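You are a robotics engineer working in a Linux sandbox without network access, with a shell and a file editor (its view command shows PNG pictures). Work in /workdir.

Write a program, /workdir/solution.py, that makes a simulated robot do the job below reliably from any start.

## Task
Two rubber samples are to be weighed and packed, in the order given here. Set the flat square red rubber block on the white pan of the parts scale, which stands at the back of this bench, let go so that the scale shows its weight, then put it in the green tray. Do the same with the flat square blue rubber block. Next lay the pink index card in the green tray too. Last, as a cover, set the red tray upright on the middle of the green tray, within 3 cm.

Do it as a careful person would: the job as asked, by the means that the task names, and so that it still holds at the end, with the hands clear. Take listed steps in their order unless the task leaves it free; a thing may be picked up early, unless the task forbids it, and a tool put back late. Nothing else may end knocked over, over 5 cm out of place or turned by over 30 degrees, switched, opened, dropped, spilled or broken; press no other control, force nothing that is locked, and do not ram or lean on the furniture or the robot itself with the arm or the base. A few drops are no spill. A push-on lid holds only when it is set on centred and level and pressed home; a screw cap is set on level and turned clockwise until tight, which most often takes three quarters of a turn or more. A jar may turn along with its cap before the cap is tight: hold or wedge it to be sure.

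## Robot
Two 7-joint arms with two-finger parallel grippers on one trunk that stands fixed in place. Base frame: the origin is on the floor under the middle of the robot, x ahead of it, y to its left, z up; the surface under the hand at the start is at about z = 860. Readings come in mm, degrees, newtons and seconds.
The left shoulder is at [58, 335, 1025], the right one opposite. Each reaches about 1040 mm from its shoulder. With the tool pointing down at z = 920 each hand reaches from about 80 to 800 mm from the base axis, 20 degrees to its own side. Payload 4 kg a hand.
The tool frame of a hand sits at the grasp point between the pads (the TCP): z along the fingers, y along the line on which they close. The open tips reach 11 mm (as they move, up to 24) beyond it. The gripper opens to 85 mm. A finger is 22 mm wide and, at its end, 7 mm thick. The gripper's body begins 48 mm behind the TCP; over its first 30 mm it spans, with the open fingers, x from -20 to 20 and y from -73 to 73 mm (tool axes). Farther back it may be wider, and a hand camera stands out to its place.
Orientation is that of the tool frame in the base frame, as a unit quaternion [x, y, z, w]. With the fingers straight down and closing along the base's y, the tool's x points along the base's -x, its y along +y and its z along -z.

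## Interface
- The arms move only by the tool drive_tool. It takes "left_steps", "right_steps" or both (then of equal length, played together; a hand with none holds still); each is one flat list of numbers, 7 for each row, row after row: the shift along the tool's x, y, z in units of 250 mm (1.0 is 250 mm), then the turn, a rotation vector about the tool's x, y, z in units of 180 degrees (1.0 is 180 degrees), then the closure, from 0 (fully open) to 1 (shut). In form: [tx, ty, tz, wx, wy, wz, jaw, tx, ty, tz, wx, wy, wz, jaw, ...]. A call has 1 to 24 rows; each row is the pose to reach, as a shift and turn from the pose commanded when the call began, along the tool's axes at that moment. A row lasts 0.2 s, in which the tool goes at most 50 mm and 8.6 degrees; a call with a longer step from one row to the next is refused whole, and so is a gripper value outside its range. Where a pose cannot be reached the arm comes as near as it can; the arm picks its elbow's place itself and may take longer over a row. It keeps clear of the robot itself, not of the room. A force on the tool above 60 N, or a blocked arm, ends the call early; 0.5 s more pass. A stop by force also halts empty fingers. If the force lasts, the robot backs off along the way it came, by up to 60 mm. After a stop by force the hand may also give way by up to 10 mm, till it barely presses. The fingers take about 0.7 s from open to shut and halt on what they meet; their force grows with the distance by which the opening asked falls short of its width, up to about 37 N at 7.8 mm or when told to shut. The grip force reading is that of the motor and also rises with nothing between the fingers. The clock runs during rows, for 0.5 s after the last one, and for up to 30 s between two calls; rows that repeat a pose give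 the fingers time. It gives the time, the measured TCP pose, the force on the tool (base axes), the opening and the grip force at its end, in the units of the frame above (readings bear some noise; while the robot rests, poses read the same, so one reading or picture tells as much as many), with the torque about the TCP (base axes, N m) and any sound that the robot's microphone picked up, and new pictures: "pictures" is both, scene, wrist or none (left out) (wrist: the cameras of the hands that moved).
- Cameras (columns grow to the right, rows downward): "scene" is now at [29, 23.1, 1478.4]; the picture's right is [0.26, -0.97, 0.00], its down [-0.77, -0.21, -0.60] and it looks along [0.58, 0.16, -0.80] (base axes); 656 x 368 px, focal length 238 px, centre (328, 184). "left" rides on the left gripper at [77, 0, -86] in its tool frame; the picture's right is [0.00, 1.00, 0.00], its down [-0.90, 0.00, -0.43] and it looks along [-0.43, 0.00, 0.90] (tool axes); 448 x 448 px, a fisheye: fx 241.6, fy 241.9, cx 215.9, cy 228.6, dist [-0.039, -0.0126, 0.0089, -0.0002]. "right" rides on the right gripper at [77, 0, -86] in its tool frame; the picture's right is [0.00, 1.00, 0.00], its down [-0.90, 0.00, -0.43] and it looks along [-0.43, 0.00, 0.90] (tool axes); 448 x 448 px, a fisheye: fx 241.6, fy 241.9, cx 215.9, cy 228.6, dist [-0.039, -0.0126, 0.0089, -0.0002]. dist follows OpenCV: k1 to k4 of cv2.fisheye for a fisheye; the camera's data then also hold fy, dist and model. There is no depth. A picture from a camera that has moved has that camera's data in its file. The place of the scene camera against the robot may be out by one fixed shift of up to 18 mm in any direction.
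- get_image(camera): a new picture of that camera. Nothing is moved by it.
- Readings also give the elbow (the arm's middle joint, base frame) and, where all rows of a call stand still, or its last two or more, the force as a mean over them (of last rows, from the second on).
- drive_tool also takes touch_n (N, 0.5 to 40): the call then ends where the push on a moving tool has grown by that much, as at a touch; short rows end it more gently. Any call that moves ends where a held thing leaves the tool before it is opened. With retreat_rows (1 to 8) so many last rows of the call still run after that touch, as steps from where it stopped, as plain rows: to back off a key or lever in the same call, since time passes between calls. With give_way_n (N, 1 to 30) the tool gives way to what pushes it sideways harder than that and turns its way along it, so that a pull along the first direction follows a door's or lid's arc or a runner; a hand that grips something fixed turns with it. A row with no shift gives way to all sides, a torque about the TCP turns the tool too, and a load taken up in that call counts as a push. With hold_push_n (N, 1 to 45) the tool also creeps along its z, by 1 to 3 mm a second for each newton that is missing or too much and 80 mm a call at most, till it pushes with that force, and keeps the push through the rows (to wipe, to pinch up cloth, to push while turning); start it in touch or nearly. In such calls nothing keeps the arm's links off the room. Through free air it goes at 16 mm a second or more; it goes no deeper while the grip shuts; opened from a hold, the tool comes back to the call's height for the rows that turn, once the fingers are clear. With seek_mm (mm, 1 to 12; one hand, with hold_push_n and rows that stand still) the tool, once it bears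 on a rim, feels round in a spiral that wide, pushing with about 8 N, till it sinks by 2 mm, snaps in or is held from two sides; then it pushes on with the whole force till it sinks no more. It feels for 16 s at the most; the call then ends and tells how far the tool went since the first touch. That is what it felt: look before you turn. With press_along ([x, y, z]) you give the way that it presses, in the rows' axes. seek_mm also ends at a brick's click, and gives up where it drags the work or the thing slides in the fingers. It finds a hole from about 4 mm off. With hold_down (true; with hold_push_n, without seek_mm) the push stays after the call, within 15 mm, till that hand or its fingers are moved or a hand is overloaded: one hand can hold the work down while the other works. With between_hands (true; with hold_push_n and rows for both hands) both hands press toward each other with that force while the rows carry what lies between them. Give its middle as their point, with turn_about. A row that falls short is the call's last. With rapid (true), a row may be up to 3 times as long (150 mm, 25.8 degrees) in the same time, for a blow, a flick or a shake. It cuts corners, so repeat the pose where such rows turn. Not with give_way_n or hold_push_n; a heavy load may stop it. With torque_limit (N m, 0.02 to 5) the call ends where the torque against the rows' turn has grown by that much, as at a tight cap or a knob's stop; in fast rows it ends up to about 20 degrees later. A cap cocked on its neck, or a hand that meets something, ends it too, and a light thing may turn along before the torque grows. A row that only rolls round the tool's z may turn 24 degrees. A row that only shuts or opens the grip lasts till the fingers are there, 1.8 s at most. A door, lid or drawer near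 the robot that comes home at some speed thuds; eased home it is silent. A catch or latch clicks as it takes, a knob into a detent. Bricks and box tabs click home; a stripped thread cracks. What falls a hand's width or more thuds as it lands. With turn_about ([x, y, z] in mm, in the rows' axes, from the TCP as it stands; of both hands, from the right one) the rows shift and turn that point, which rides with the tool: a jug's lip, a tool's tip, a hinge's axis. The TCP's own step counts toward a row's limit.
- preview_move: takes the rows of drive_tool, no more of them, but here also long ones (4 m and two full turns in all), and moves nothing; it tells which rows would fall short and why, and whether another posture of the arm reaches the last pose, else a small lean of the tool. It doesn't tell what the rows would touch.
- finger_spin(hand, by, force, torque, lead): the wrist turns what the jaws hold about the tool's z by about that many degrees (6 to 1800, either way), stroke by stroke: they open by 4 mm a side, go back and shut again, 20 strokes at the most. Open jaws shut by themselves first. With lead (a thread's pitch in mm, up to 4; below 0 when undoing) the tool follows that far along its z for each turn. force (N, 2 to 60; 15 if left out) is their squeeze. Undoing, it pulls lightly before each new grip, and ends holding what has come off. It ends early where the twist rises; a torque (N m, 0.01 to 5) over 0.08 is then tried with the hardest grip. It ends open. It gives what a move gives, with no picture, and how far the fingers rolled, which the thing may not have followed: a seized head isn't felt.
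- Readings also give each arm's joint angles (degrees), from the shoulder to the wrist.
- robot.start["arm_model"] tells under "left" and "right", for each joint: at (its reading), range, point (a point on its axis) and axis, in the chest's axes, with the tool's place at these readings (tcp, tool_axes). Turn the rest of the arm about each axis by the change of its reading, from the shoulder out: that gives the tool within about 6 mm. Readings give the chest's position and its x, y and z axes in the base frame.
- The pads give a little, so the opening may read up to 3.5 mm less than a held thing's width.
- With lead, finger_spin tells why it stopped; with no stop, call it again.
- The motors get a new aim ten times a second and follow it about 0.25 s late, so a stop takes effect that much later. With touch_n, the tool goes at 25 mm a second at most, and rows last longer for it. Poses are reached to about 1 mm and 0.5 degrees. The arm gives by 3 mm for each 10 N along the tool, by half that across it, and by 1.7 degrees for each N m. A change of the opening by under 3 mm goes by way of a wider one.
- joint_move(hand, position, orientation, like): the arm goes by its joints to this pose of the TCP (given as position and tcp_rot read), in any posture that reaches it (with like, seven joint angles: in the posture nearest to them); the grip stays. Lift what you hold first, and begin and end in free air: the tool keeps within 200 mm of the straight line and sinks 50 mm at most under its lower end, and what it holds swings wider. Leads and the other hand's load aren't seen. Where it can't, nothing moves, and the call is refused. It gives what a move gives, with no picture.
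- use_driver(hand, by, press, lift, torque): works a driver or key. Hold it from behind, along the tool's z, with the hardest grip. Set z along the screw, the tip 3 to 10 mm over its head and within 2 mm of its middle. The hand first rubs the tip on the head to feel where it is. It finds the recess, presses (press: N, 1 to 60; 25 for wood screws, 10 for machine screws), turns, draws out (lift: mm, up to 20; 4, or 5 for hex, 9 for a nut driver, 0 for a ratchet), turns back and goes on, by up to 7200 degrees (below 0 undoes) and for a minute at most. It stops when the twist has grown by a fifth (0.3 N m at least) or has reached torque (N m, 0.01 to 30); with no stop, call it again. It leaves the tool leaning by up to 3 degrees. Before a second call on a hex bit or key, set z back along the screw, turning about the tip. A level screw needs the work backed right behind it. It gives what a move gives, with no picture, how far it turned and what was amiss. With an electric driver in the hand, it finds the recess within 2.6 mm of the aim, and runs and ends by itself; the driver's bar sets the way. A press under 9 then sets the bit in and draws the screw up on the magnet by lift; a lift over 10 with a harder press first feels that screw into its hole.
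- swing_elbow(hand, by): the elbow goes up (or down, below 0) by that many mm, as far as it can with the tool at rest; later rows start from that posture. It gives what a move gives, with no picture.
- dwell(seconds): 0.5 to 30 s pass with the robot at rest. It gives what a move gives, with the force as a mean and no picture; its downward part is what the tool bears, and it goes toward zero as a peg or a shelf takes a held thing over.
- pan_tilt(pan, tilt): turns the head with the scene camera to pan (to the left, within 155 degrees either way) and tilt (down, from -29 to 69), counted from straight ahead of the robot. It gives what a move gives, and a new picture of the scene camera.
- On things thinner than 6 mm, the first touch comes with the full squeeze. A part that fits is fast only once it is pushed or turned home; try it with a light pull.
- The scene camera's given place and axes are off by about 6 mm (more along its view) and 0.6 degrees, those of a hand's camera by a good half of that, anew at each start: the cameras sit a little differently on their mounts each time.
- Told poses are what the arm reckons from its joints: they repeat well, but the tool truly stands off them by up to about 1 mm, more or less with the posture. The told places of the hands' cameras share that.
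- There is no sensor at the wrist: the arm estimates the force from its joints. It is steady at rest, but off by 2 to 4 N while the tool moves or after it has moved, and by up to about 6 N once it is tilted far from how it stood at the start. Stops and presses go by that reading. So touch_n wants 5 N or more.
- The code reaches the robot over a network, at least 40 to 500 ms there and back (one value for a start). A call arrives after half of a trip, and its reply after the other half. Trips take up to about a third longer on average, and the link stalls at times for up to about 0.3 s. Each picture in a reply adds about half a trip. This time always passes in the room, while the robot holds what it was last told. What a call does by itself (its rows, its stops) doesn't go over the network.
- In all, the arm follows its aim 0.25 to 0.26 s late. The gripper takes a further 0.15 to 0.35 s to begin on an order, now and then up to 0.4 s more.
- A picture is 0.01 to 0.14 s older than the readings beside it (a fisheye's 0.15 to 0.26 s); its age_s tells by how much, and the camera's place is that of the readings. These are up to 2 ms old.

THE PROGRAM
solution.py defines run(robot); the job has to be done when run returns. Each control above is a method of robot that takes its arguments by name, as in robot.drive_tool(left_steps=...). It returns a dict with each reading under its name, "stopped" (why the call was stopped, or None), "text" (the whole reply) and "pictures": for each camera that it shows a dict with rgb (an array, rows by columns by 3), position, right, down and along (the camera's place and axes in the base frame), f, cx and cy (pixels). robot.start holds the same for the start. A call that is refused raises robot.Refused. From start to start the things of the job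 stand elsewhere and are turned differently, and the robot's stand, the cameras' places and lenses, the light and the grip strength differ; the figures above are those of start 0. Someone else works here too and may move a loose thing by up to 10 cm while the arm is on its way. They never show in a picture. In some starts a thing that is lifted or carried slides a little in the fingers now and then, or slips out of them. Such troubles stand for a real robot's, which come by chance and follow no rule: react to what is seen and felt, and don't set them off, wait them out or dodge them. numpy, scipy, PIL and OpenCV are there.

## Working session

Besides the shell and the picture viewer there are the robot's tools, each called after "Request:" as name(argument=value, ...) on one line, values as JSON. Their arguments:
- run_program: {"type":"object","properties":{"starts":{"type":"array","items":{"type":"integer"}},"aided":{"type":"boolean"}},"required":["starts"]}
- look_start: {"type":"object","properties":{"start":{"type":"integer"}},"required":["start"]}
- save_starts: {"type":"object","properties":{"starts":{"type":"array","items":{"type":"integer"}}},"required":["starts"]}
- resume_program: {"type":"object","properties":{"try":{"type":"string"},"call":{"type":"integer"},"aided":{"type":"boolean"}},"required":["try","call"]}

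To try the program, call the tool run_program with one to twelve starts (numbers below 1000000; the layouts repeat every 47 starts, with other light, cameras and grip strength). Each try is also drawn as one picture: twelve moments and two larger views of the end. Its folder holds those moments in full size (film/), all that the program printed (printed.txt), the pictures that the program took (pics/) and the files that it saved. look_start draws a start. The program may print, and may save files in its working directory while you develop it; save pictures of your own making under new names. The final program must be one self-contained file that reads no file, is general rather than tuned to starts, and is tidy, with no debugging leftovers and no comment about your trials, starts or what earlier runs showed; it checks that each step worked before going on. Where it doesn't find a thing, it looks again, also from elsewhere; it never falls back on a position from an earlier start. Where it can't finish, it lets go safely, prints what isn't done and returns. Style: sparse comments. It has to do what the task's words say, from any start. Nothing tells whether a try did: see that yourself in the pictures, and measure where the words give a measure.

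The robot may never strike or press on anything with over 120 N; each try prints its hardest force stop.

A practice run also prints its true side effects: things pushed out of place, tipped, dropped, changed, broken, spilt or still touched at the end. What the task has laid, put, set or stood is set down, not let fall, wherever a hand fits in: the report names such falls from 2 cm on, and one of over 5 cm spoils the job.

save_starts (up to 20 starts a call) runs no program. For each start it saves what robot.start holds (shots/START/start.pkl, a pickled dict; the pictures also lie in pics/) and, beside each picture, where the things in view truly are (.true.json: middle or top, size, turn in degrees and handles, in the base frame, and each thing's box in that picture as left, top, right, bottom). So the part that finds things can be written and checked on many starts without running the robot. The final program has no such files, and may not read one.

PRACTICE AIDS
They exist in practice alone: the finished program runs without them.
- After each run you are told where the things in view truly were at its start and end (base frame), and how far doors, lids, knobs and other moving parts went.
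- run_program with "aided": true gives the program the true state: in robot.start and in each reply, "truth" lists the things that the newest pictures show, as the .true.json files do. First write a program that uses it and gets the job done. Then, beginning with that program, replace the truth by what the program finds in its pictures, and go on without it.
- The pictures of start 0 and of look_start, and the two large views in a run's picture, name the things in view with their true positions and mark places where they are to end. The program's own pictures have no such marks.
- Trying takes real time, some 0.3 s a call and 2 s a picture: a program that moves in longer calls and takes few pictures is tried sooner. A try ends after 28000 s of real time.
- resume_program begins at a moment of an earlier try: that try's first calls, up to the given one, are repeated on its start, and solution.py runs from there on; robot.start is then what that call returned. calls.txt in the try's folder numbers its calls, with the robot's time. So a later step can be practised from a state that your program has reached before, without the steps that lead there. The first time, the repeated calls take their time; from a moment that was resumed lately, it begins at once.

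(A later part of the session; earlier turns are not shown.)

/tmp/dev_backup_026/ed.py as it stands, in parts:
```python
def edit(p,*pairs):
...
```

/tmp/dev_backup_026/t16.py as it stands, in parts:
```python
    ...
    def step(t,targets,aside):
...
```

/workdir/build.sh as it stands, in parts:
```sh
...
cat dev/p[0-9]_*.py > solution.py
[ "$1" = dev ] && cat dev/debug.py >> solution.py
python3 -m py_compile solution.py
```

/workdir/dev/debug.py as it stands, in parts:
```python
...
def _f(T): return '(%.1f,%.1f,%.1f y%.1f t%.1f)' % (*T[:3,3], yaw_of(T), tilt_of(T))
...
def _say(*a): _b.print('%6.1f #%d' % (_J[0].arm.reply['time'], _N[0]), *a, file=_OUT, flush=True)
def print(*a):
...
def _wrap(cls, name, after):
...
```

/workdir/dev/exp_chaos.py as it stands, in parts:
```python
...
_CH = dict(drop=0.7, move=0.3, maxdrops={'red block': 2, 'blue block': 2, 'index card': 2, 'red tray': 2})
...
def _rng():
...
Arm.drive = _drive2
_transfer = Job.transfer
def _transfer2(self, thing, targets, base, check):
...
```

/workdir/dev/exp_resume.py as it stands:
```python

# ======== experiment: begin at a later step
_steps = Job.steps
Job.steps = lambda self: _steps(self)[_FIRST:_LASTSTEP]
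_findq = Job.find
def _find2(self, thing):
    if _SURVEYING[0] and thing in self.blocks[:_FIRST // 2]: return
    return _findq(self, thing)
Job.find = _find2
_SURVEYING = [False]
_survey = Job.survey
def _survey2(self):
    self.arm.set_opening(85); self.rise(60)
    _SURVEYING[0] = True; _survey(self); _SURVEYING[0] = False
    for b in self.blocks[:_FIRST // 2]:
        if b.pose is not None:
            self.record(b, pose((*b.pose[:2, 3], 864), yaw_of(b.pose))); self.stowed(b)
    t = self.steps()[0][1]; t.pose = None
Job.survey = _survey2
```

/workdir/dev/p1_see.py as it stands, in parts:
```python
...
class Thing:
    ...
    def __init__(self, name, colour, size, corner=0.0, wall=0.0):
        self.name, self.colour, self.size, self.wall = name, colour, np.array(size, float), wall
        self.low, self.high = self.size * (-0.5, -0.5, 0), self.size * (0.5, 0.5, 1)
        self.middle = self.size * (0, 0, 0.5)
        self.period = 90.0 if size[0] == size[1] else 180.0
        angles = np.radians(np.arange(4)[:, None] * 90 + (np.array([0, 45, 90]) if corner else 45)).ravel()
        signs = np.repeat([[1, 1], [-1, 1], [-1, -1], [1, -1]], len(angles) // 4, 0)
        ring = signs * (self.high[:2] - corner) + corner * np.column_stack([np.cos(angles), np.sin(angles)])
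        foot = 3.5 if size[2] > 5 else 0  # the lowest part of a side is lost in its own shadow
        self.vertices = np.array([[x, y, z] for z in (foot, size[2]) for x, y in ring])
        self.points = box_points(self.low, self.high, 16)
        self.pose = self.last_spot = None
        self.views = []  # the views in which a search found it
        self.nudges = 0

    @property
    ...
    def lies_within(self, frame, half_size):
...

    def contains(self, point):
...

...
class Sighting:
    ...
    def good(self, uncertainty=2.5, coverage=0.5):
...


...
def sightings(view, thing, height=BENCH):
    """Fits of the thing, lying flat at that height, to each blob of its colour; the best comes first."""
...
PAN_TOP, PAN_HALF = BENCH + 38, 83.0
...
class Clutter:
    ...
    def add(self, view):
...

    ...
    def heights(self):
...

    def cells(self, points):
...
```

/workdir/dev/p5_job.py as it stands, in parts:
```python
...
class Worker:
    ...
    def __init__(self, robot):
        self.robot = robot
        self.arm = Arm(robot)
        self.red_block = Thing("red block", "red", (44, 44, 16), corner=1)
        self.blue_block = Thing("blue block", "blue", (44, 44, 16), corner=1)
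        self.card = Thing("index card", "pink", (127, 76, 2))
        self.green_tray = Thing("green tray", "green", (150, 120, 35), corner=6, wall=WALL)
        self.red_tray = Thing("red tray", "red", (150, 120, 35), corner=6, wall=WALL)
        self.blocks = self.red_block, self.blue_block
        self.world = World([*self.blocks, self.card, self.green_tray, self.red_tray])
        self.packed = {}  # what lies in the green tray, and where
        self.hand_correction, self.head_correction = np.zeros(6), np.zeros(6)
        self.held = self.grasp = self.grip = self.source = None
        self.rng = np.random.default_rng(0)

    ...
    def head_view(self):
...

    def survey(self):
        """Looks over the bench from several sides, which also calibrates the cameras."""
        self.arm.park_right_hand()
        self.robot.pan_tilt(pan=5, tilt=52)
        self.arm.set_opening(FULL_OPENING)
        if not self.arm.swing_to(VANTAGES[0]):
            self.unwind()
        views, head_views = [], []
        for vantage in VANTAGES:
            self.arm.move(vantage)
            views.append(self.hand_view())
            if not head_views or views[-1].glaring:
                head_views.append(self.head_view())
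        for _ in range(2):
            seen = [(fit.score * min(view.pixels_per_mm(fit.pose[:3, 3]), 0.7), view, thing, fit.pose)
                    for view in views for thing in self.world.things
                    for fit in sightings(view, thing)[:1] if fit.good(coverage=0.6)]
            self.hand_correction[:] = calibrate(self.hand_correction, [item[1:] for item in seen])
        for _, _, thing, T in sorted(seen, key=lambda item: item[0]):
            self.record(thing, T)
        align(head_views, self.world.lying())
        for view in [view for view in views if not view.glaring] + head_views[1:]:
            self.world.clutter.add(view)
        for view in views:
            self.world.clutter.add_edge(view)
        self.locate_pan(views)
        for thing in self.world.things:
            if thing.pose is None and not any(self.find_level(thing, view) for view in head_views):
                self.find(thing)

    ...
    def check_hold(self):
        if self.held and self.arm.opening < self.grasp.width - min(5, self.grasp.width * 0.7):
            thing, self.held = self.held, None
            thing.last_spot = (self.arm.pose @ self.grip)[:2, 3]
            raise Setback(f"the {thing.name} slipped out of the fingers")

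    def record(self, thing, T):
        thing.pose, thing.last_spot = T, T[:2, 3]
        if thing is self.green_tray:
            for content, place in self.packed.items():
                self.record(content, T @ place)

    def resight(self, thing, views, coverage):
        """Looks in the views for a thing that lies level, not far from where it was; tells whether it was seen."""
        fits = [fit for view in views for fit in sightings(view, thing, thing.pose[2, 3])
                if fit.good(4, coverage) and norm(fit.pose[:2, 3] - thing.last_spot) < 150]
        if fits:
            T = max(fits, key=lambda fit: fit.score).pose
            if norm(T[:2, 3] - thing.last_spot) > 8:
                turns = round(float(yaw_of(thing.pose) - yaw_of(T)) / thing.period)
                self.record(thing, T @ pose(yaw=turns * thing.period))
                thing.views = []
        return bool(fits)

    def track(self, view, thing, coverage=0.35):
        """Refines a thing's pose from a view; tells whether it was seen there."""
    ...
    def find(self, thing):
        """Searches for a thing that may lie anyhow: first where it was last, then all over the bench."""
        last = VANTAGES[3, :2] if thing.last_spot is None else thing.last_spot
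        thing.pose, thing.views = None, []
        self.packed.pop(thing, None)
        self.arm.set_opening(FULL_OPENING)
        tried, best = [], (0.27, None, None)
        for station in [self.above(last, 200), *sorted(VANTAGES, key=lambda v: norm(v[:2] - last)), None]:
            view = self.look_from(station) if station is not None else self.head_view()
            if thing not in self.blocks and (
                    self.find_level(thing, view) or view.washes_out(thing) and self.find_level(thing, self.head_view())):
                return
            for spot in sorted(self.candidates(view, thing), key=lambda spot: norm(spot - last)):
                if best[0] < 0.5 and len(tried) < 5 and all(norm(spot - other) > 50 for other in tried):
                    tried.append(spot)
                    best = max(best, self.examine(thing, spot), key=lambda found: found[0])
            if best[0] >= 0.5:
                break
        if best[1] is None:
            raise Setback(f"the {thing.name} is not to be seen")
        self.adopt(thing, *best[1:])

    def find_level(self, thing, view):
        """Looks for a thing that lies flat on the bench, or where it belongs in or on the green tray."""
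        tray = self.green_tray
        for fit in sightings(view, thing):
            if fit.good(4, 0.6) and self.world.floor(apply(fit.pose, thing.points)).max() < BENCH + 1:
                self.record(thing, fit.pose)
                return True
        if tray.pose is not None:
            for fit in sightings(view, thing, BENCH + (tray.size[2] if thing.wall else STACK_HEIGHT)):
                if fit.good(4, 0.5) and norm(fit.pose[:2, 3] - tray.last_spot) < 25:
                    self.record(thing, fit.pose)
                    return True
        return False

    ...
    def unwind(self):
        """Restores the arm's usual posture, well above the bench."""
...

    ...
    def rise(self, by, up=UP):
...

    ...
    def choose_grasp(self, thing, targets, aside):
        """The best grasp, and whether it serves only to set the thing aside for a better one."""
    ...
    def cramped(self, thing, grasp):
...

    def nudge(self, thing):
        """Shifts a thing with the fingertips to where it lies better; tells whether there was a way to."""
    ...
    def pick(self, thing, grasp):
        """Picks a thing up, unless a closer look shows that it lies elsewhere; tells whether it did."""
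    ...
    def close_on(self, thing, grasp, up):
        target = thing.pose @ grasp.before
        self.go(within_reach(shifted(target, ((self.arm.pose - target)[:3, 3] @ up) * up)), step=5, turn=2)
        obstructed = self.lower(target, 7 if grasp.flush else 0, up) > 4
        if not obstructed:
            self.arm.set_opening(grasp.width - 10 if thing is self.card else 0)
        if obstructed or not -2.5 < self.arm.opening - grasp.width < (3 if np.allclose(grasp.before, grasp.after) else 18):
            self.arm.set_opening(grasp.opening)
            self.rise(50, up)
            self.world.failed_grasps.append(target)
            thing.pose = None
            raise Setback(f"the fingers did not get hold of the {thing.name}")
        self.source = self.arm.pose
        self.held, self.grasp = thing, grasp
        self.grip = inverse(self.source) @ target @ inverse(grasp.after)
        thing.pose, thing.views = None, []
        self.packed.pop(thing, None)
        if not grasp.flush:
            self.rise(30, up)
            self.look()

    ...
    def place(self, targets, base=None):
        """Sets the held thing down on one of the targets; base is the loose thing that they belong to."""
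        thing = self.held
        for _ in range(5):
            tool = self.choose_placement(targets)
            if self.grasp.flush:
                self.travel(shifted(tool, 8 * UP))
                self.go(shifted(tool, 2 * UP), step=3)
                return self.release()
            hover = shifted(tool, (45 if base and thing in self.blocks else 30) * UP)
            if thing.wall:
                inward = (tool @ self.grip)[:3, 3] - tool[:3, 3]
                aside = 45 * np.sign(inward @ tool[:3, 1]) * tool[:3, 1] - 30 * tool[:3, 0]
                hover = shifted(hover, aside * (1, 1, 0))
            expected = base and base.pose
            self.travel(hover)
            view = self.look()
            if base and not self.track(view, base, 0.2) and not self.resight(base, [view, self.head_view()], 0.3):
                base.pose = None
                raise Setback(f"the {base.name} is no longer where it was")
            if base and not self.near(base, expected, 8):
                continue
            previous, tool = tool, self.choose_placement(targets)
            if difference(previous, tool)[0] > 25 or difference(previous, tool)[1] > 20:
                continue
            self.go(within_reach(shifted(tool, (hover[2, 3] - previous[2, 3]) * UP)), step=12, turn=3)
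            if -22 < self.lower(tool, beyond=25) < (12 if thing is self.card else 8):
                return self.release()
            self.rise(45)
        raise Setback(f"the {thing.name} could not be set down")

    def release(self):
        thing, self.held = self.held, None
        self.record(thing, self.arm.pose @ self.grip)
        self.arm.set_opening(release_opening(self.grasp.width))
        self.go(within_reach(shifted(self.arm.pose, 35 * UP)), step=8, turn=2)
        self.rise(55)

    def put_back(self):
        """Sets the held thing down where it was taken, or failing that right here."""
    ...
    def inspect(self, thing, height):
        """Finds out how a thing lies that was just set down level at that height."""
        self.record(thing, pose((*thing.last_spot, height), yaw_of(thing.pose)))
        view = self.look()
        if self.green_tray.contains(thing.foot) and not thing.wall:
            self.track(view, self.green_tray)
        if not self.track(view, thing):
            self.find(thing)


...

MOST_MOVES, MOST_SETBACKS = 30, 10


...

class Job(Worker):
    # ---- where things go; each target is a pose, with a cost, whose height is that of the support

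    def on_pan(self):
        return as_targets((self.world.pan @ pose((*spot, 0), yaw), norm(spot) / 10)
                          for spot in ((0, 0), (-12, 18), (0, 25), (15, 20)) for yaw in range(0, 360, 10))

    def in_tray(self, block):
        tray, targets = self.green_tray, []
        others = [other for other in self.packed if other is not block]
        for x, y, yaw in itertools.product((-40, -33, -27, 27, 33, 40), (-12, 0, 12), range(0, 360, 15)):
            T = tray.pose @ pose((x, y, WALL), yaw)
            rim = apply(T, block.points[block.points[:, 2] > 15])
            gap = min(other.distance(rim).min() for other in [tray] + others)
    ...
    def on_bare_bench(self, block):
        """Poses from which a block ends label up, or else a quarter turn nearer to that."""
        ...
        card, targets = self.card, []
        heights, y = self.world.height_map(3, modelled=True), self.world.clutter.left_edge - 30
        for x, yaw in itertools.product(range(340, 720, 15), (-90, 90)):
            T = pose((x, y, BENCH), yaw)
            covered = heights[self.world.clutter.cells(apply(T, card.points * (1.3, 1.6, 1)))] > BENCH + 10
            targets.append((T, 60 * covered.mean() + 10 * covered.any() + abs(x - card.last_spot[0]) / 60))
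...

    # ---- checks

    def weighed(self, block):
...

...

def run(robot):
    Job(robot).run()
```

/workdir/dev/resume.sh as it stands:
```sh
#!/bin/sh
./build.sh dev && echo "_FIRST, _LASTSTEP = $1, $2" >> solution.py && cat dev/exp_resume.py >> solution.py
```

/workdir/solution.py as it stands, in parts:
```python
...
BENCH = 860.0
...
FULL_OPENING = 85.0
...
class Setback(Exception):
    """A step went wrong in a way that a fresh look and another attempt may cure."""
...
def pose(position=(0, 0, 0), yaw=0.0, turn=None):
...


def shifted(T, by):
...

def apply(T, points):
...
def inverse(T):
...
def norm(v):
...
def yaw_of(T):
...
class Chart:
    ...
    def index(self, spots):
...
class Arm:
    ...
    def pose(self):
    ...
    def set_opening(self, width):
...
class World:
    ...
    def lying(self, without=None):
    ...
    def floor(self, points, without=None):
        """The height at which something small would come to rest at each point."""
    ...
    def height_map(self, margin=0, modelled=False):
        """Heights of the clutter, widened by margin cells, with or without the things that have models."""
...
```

View /workdir/dev/m.png

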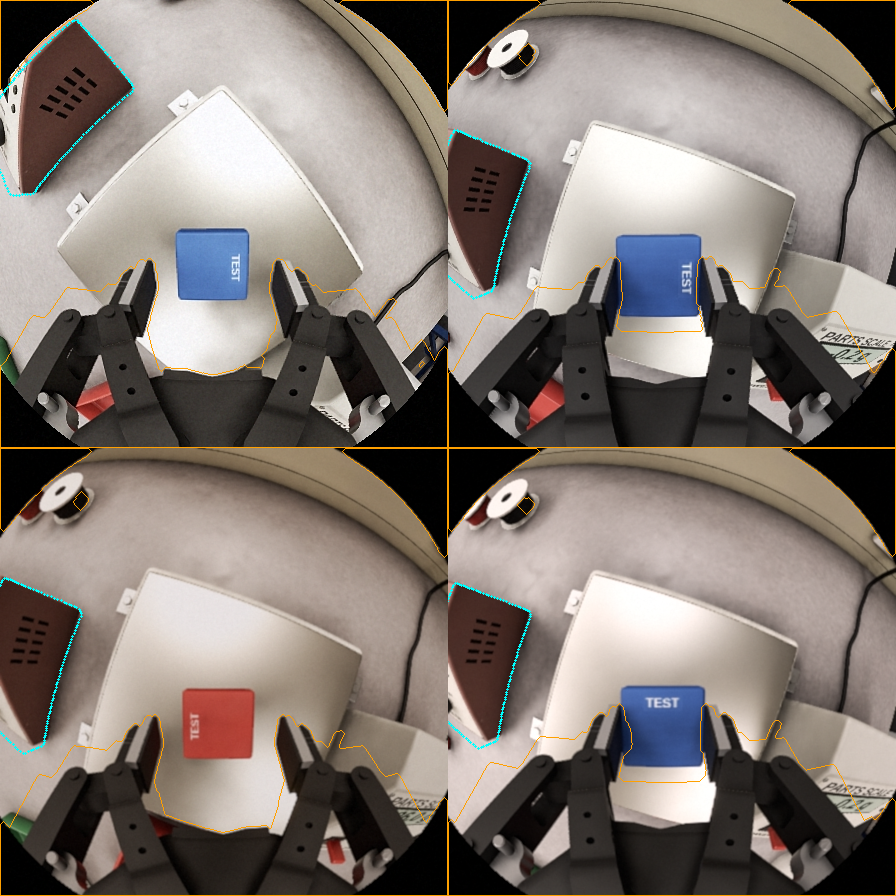

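```bash
cd /workdir; cat > /tmp/e3.py <<'EOF'
exec(open('dev/ed.py').read())
def between(f,a,b,new):
    s=open('dev/'+f).read(); i=s.index(a); k=s.index(b,i); open('dev/'+f,'w').write(s[:i]+new+s[k:])
edit('p1_see.py',('''        self.nudges = 0
''','''        self.fell, self.nudges = False, 0
'''))
edit('p5_job.py',
('''        self.packed = {}  # what lies in the green tray, and where
''','''        self.packed = {}  # what lies in the green tray: the tray's pose and its own when that was checked
'''),
('''            thing.last_spot = (self.arm.pose @ self.grip)[:2, 3]
''','''            thing.fell, thing.last_spot = True, (self.arm.pose @ self.grip)[:2, 3]
'''),
('''            for content, place in self.packed.items():
                self.record(content, T @ place)
''','''            for content, (then, place) in self.packed.items():
                same_way_round = pose(yaw=180 * (T[:3, 0] @ then[:3, 0] < 0))
                self.record(content, T @ same_way_round @ inverse(then) @ place)
'''),
('''                turns = round(float(yaw_of(thing.pose) - yaw_of(T)) / thing.period)
                self.record(thing, T @ pose(yaw=turns * thing.period))
''','''                self.record(thing, T)
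'''),
('''        self.packed.pop(thing, None)
        self.arm.set_opening(FULL_OPENING)
''','''        for content in self.world.lying() if thing is self.green_tray else ():
            if norm(content.last_spot - last) < 60:
                content.pose = None
        self.arm.set_opening(FULL_OPENING)
'''),
('''        tray = self.green_tray
        for fit in sightings(view, thing):
            if fit.good(4, 0.6) and self.world.floor(apply(fit.pose, thing.points)).max() < BENCH + 1:
''','''        tray, heights = self.green_tray, self.world.height_map()
        for fit in sightings(view, thing):
            points = apply(fit.pose, thing.points)
            if fit.good(4, 0.6) and self.world.floor(points).max() < BENCH + 1 \\
                    and np.median(heights[self.world.clutter.cells(points)]) < BENCH + 75:
'''),
('''        self.packed.pop(thing, None)
        if not grasp.flush:''','''        if not grasp.flush:'''),
('''        thing = self.held
        for _ in range(5):
''','''        thing, misses = self.held, 0
        for _ in range(5):
'''),
('[view, self.head_view()], 0.3):','[view, self.head_view()], 0.55):'),
('''            self.rise(45)
        raise Setback(f"the {thing.name} could not be set down")
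''','''            self.rise(45)
            misses += 1
            if misses == 2:
                break
        if base:
            base.pose = None
            while self.packed and thing in self.blocks:
                self.packed.popitem()[0].pose = None
        raise Setback(f"the {thing.name} could not be set down")
'''),
('''        self.record(thing, self.arm.pose @ self.grip)
        self.arm.set_opening(release''','''        self.record(thing, self.arm.pose @ self.grip)
        thing.fell = False
        self.arm.set_opening(release'''),
('''        if self.green_tray.contains(thing.foot) and not thing.wall:
            self.track(view, self.green_tray)
        if not self.track(view, thing):
            self.find(thing)
''','''        for seen in [self.green_tray] * (self.green_tray.contains(thing.foot) and not thing.wall) + [thing]:
            if not self.track(view, seen):
                seen.pose = None
'''),
('''MOST_MOVES, MOST_SETBACKS = 30, 10
''','''MOST_EFFORT = 45  # for one step; a move counts 1, a setback 3 more
Step = collections.namedtuple("Step", "name thing targets base confirm")
'''),
('''class Job(Worker):
''','''class Job(Worker):
    def __init__(self, robot):
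        super().__init__(robot)
        self.weighed, self.covered = set(), False

'''))
between('p5_job.py','    # ---- checks','def run(robot):','''    # ---- checks; each notes its step as done if it is

    def confirm_weighed(self, block):
        if block.level and abs(block.pose[2, 3] - PAN_TOP) < 4 and block.lies_within(self.world.pan, PAN_HALF - 3):
            self.robot.dwell(seconds=2)
            self.weighed.add(block)
        return block in self.weighed

    def confirm_packed(self, thing):
        tray = self.green_tray
        below_rim = apply(thing.pose, thing.points)[:, 2].max() < BENCH + tray.size[2]
        if thing.pose[2, 2] > 0.97 and below_rim and thing.lies_within(tray.pose, tray.high[:2]):
            self.packed[thing] = tray.pose, thing.pose
        return thing in self.packed

    def confirm_covered(self, cover):
        tray = self.green_tray
        on_rim = abs(cover.pose[2, 3] - BENCH - tray.size[2]) < 4
        self.covered = cover.level and on_rim and norm(cover.last_spot - tray.last_spot) < 14
        return self.covered

    # ---- steps

    def pending(self):
        """The steps still to do, in their order."""
        tray, steps = self.green_tray, []
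        for block in self.blocks:
            if block not in self.weighed:
                steps.append(Step(f"weigh the {block.name}", block, self.on_pan, None, self.confirm_weighed))
            if block not in self.packed:
                steps.append(Step(f"put the {block.name} in the green tray", block,
                                  functools.partial(self.in_tray, block), tray, self.confirm_packed))
        if self.card not in self.packed:
            steps.append(Step("lay the card in the green tray", self.card, self.on_blocks, tray, self.confirm_packed))
        if not self.covered:
            steps.append(Step("cover the green tray", self.red_tray, self.on_green_tray, tray, self.confirm_covered))
        return steps

    def advance(self, step):
        """Makes the next move toward a step, or finds that it is done. A thing that fell into place is set down anew."""
        thing = step.thing
        if self.world.pan is None:
            self.survey()
        if self.held:
            self.put_back()
        if self.arm.wound_up:
            self.unwind()
        for needed in step.base, thing:
            if needed and needed.pose is None:
                self.find(needed)
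        if not thing.fell and step.confirm(thing):
            return
        aside = None if thing.wall else self.over_edge if thing is self.card else lambda: self.on_bare_bench(thing)
        grasp, detour = self.choose_grasp(thing, step.targets, aside)
        if self.cramped(thing, grasp) and (step.confirm(thing) or self.nudge(thing)):
            return
        if not grasp:
            thing.pose = None
            raise Setback(f"no grasp on the {thing.name} is in reach")
        if not self.pick(thing, grasp):
            return
        targets, base = (aside, None) if detour else (step.targets, step.base)
        self.place(targets, base)
        if detour and thing in self.blocks:
            thing.pose = None
        else:
            self.inspect(thing, targets()[0][0, 2, 3])

    def back_off(self):
        with contextlib.suppress(Setback):
            if not self.held:
                self.rise(60)

    def run(self):
        effort = collections.Counter()
        while (steps := self.pending()) and effort[steps[0].name] < MOST_EFFORT:
            effort[steps[0].name] += 1
            try:
                self.advance(steps[0])
            except Setback as setback:
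                print(f"Setback: {setback}.")
                effort[steps[0].name] += 3
                self.back_off()
        with contextlib.suppress(Setback):
            if self.held:
                self.put_back()
        self.back_off()
        print("Not done: " + "; ".join(step.name for step in steps) if steps else "Done.")


''')
s=open('dev/exp_chaos.py').read()
i=s.index('_transfer = Job.transfer')
s=s[:i]+'''_advance = Job.advance; _begun = set()
def _advance2(self, step):
    if self.world.pan is None: self.survey()
    for t in (step.thing, step.base) if step.name not in _begun else ():
        if t is not None and t.pose is not None and t.level and t.pose[2, 3] < BENCH + 2 and _rng().random() < _CH['move']:
            a, d = _rng().uniform(0, 2 * np.pi), _rng().uniform(40, 100)
            self.record(t, shifted(t.pose @ pose(yaw=_rng().uniform(-20, 20)), (d * np.cos(a), d * np.sin(a), 0)))
            _say('*** FALSIFIED', t.name, _f(t.pose), 'by %.0f' % d)
    _begun.add(step.name)
    return _advance(self, step)
Job.advance = _advance2
'''
open('dev/exp_chaos.py','w').write(s)
open('dev/exp_resume.py','w').write('''
# ======== experiment: begin at a later step
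_pending = Job.pending
def _pending2(self):
    if not hasattr(self, '_names'): self._names = [s.name for s in _pending(self)][_FIRST:_LASTSTEP]
    return [s for s in _pending(self) if s.name in self._names]
Job.pending = _pending2
_findq = Job.find
def _find2(self, thing):
    if _SURVEYING[0] and thing in self.blocks[:_FIRST // 2]: return
    return _findq(self, thing)
Job.find = _find2
_SURVEYING = [False]
_survey = Job.survey
def _survey2(self):
    self.arm.set_opening(85); self.rise(60)
    _SURVEYING[0] = True; _survey(self); _SURVEYING[0] = False
    for b in self.blocks[:_FIRST // 2]:
        if b.pose is not None:
            self.record(b, pose((*b.pose[:2, 3], 864), yaw_of(b.pose))); self.confirm_packed(b)
    t = self.pending()[0].thing; t.pose = None; t.fell = True
Job.survey = _survey2
''')
s=open('dev/debug.py').read()
s=s.replace("def run(robot):","for _n in ('confirm_weighed', 'confirm_packed', 'confirm_covered'): _wrap(Job, _n, lambda s, r, dt, t, n=_n: r and _say('*** Done', n, t.name))\ndef run(robot):")
open('dev/debug.py','w').write(s)
EOF
python3 /tmp/e3.py && ./build.sh dev && cat dev/exp_chaos.py >> solution.py; python3 -c "import solution"; grep -n "def inspect" -A10 dev/p5_job.py
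```

```text
480:    def inspect(self, thing, height):
481-        """Finds out how a thing lies that was just set down level at that height."""
482-        self.record(thing, pose((*thing.last_spot, height), yaw_of(thing.pose)))
483-        view = self.look()
484-        for seen in [self.green_tray] * (self.green_tray.contains(thing.foot) and not thing.wall) + [thing]:
485-            if not self.track(view, seen):
486-                seen.pose = None
487-
488-
489-# ---------------------------------------------------------------- the job
490-
```

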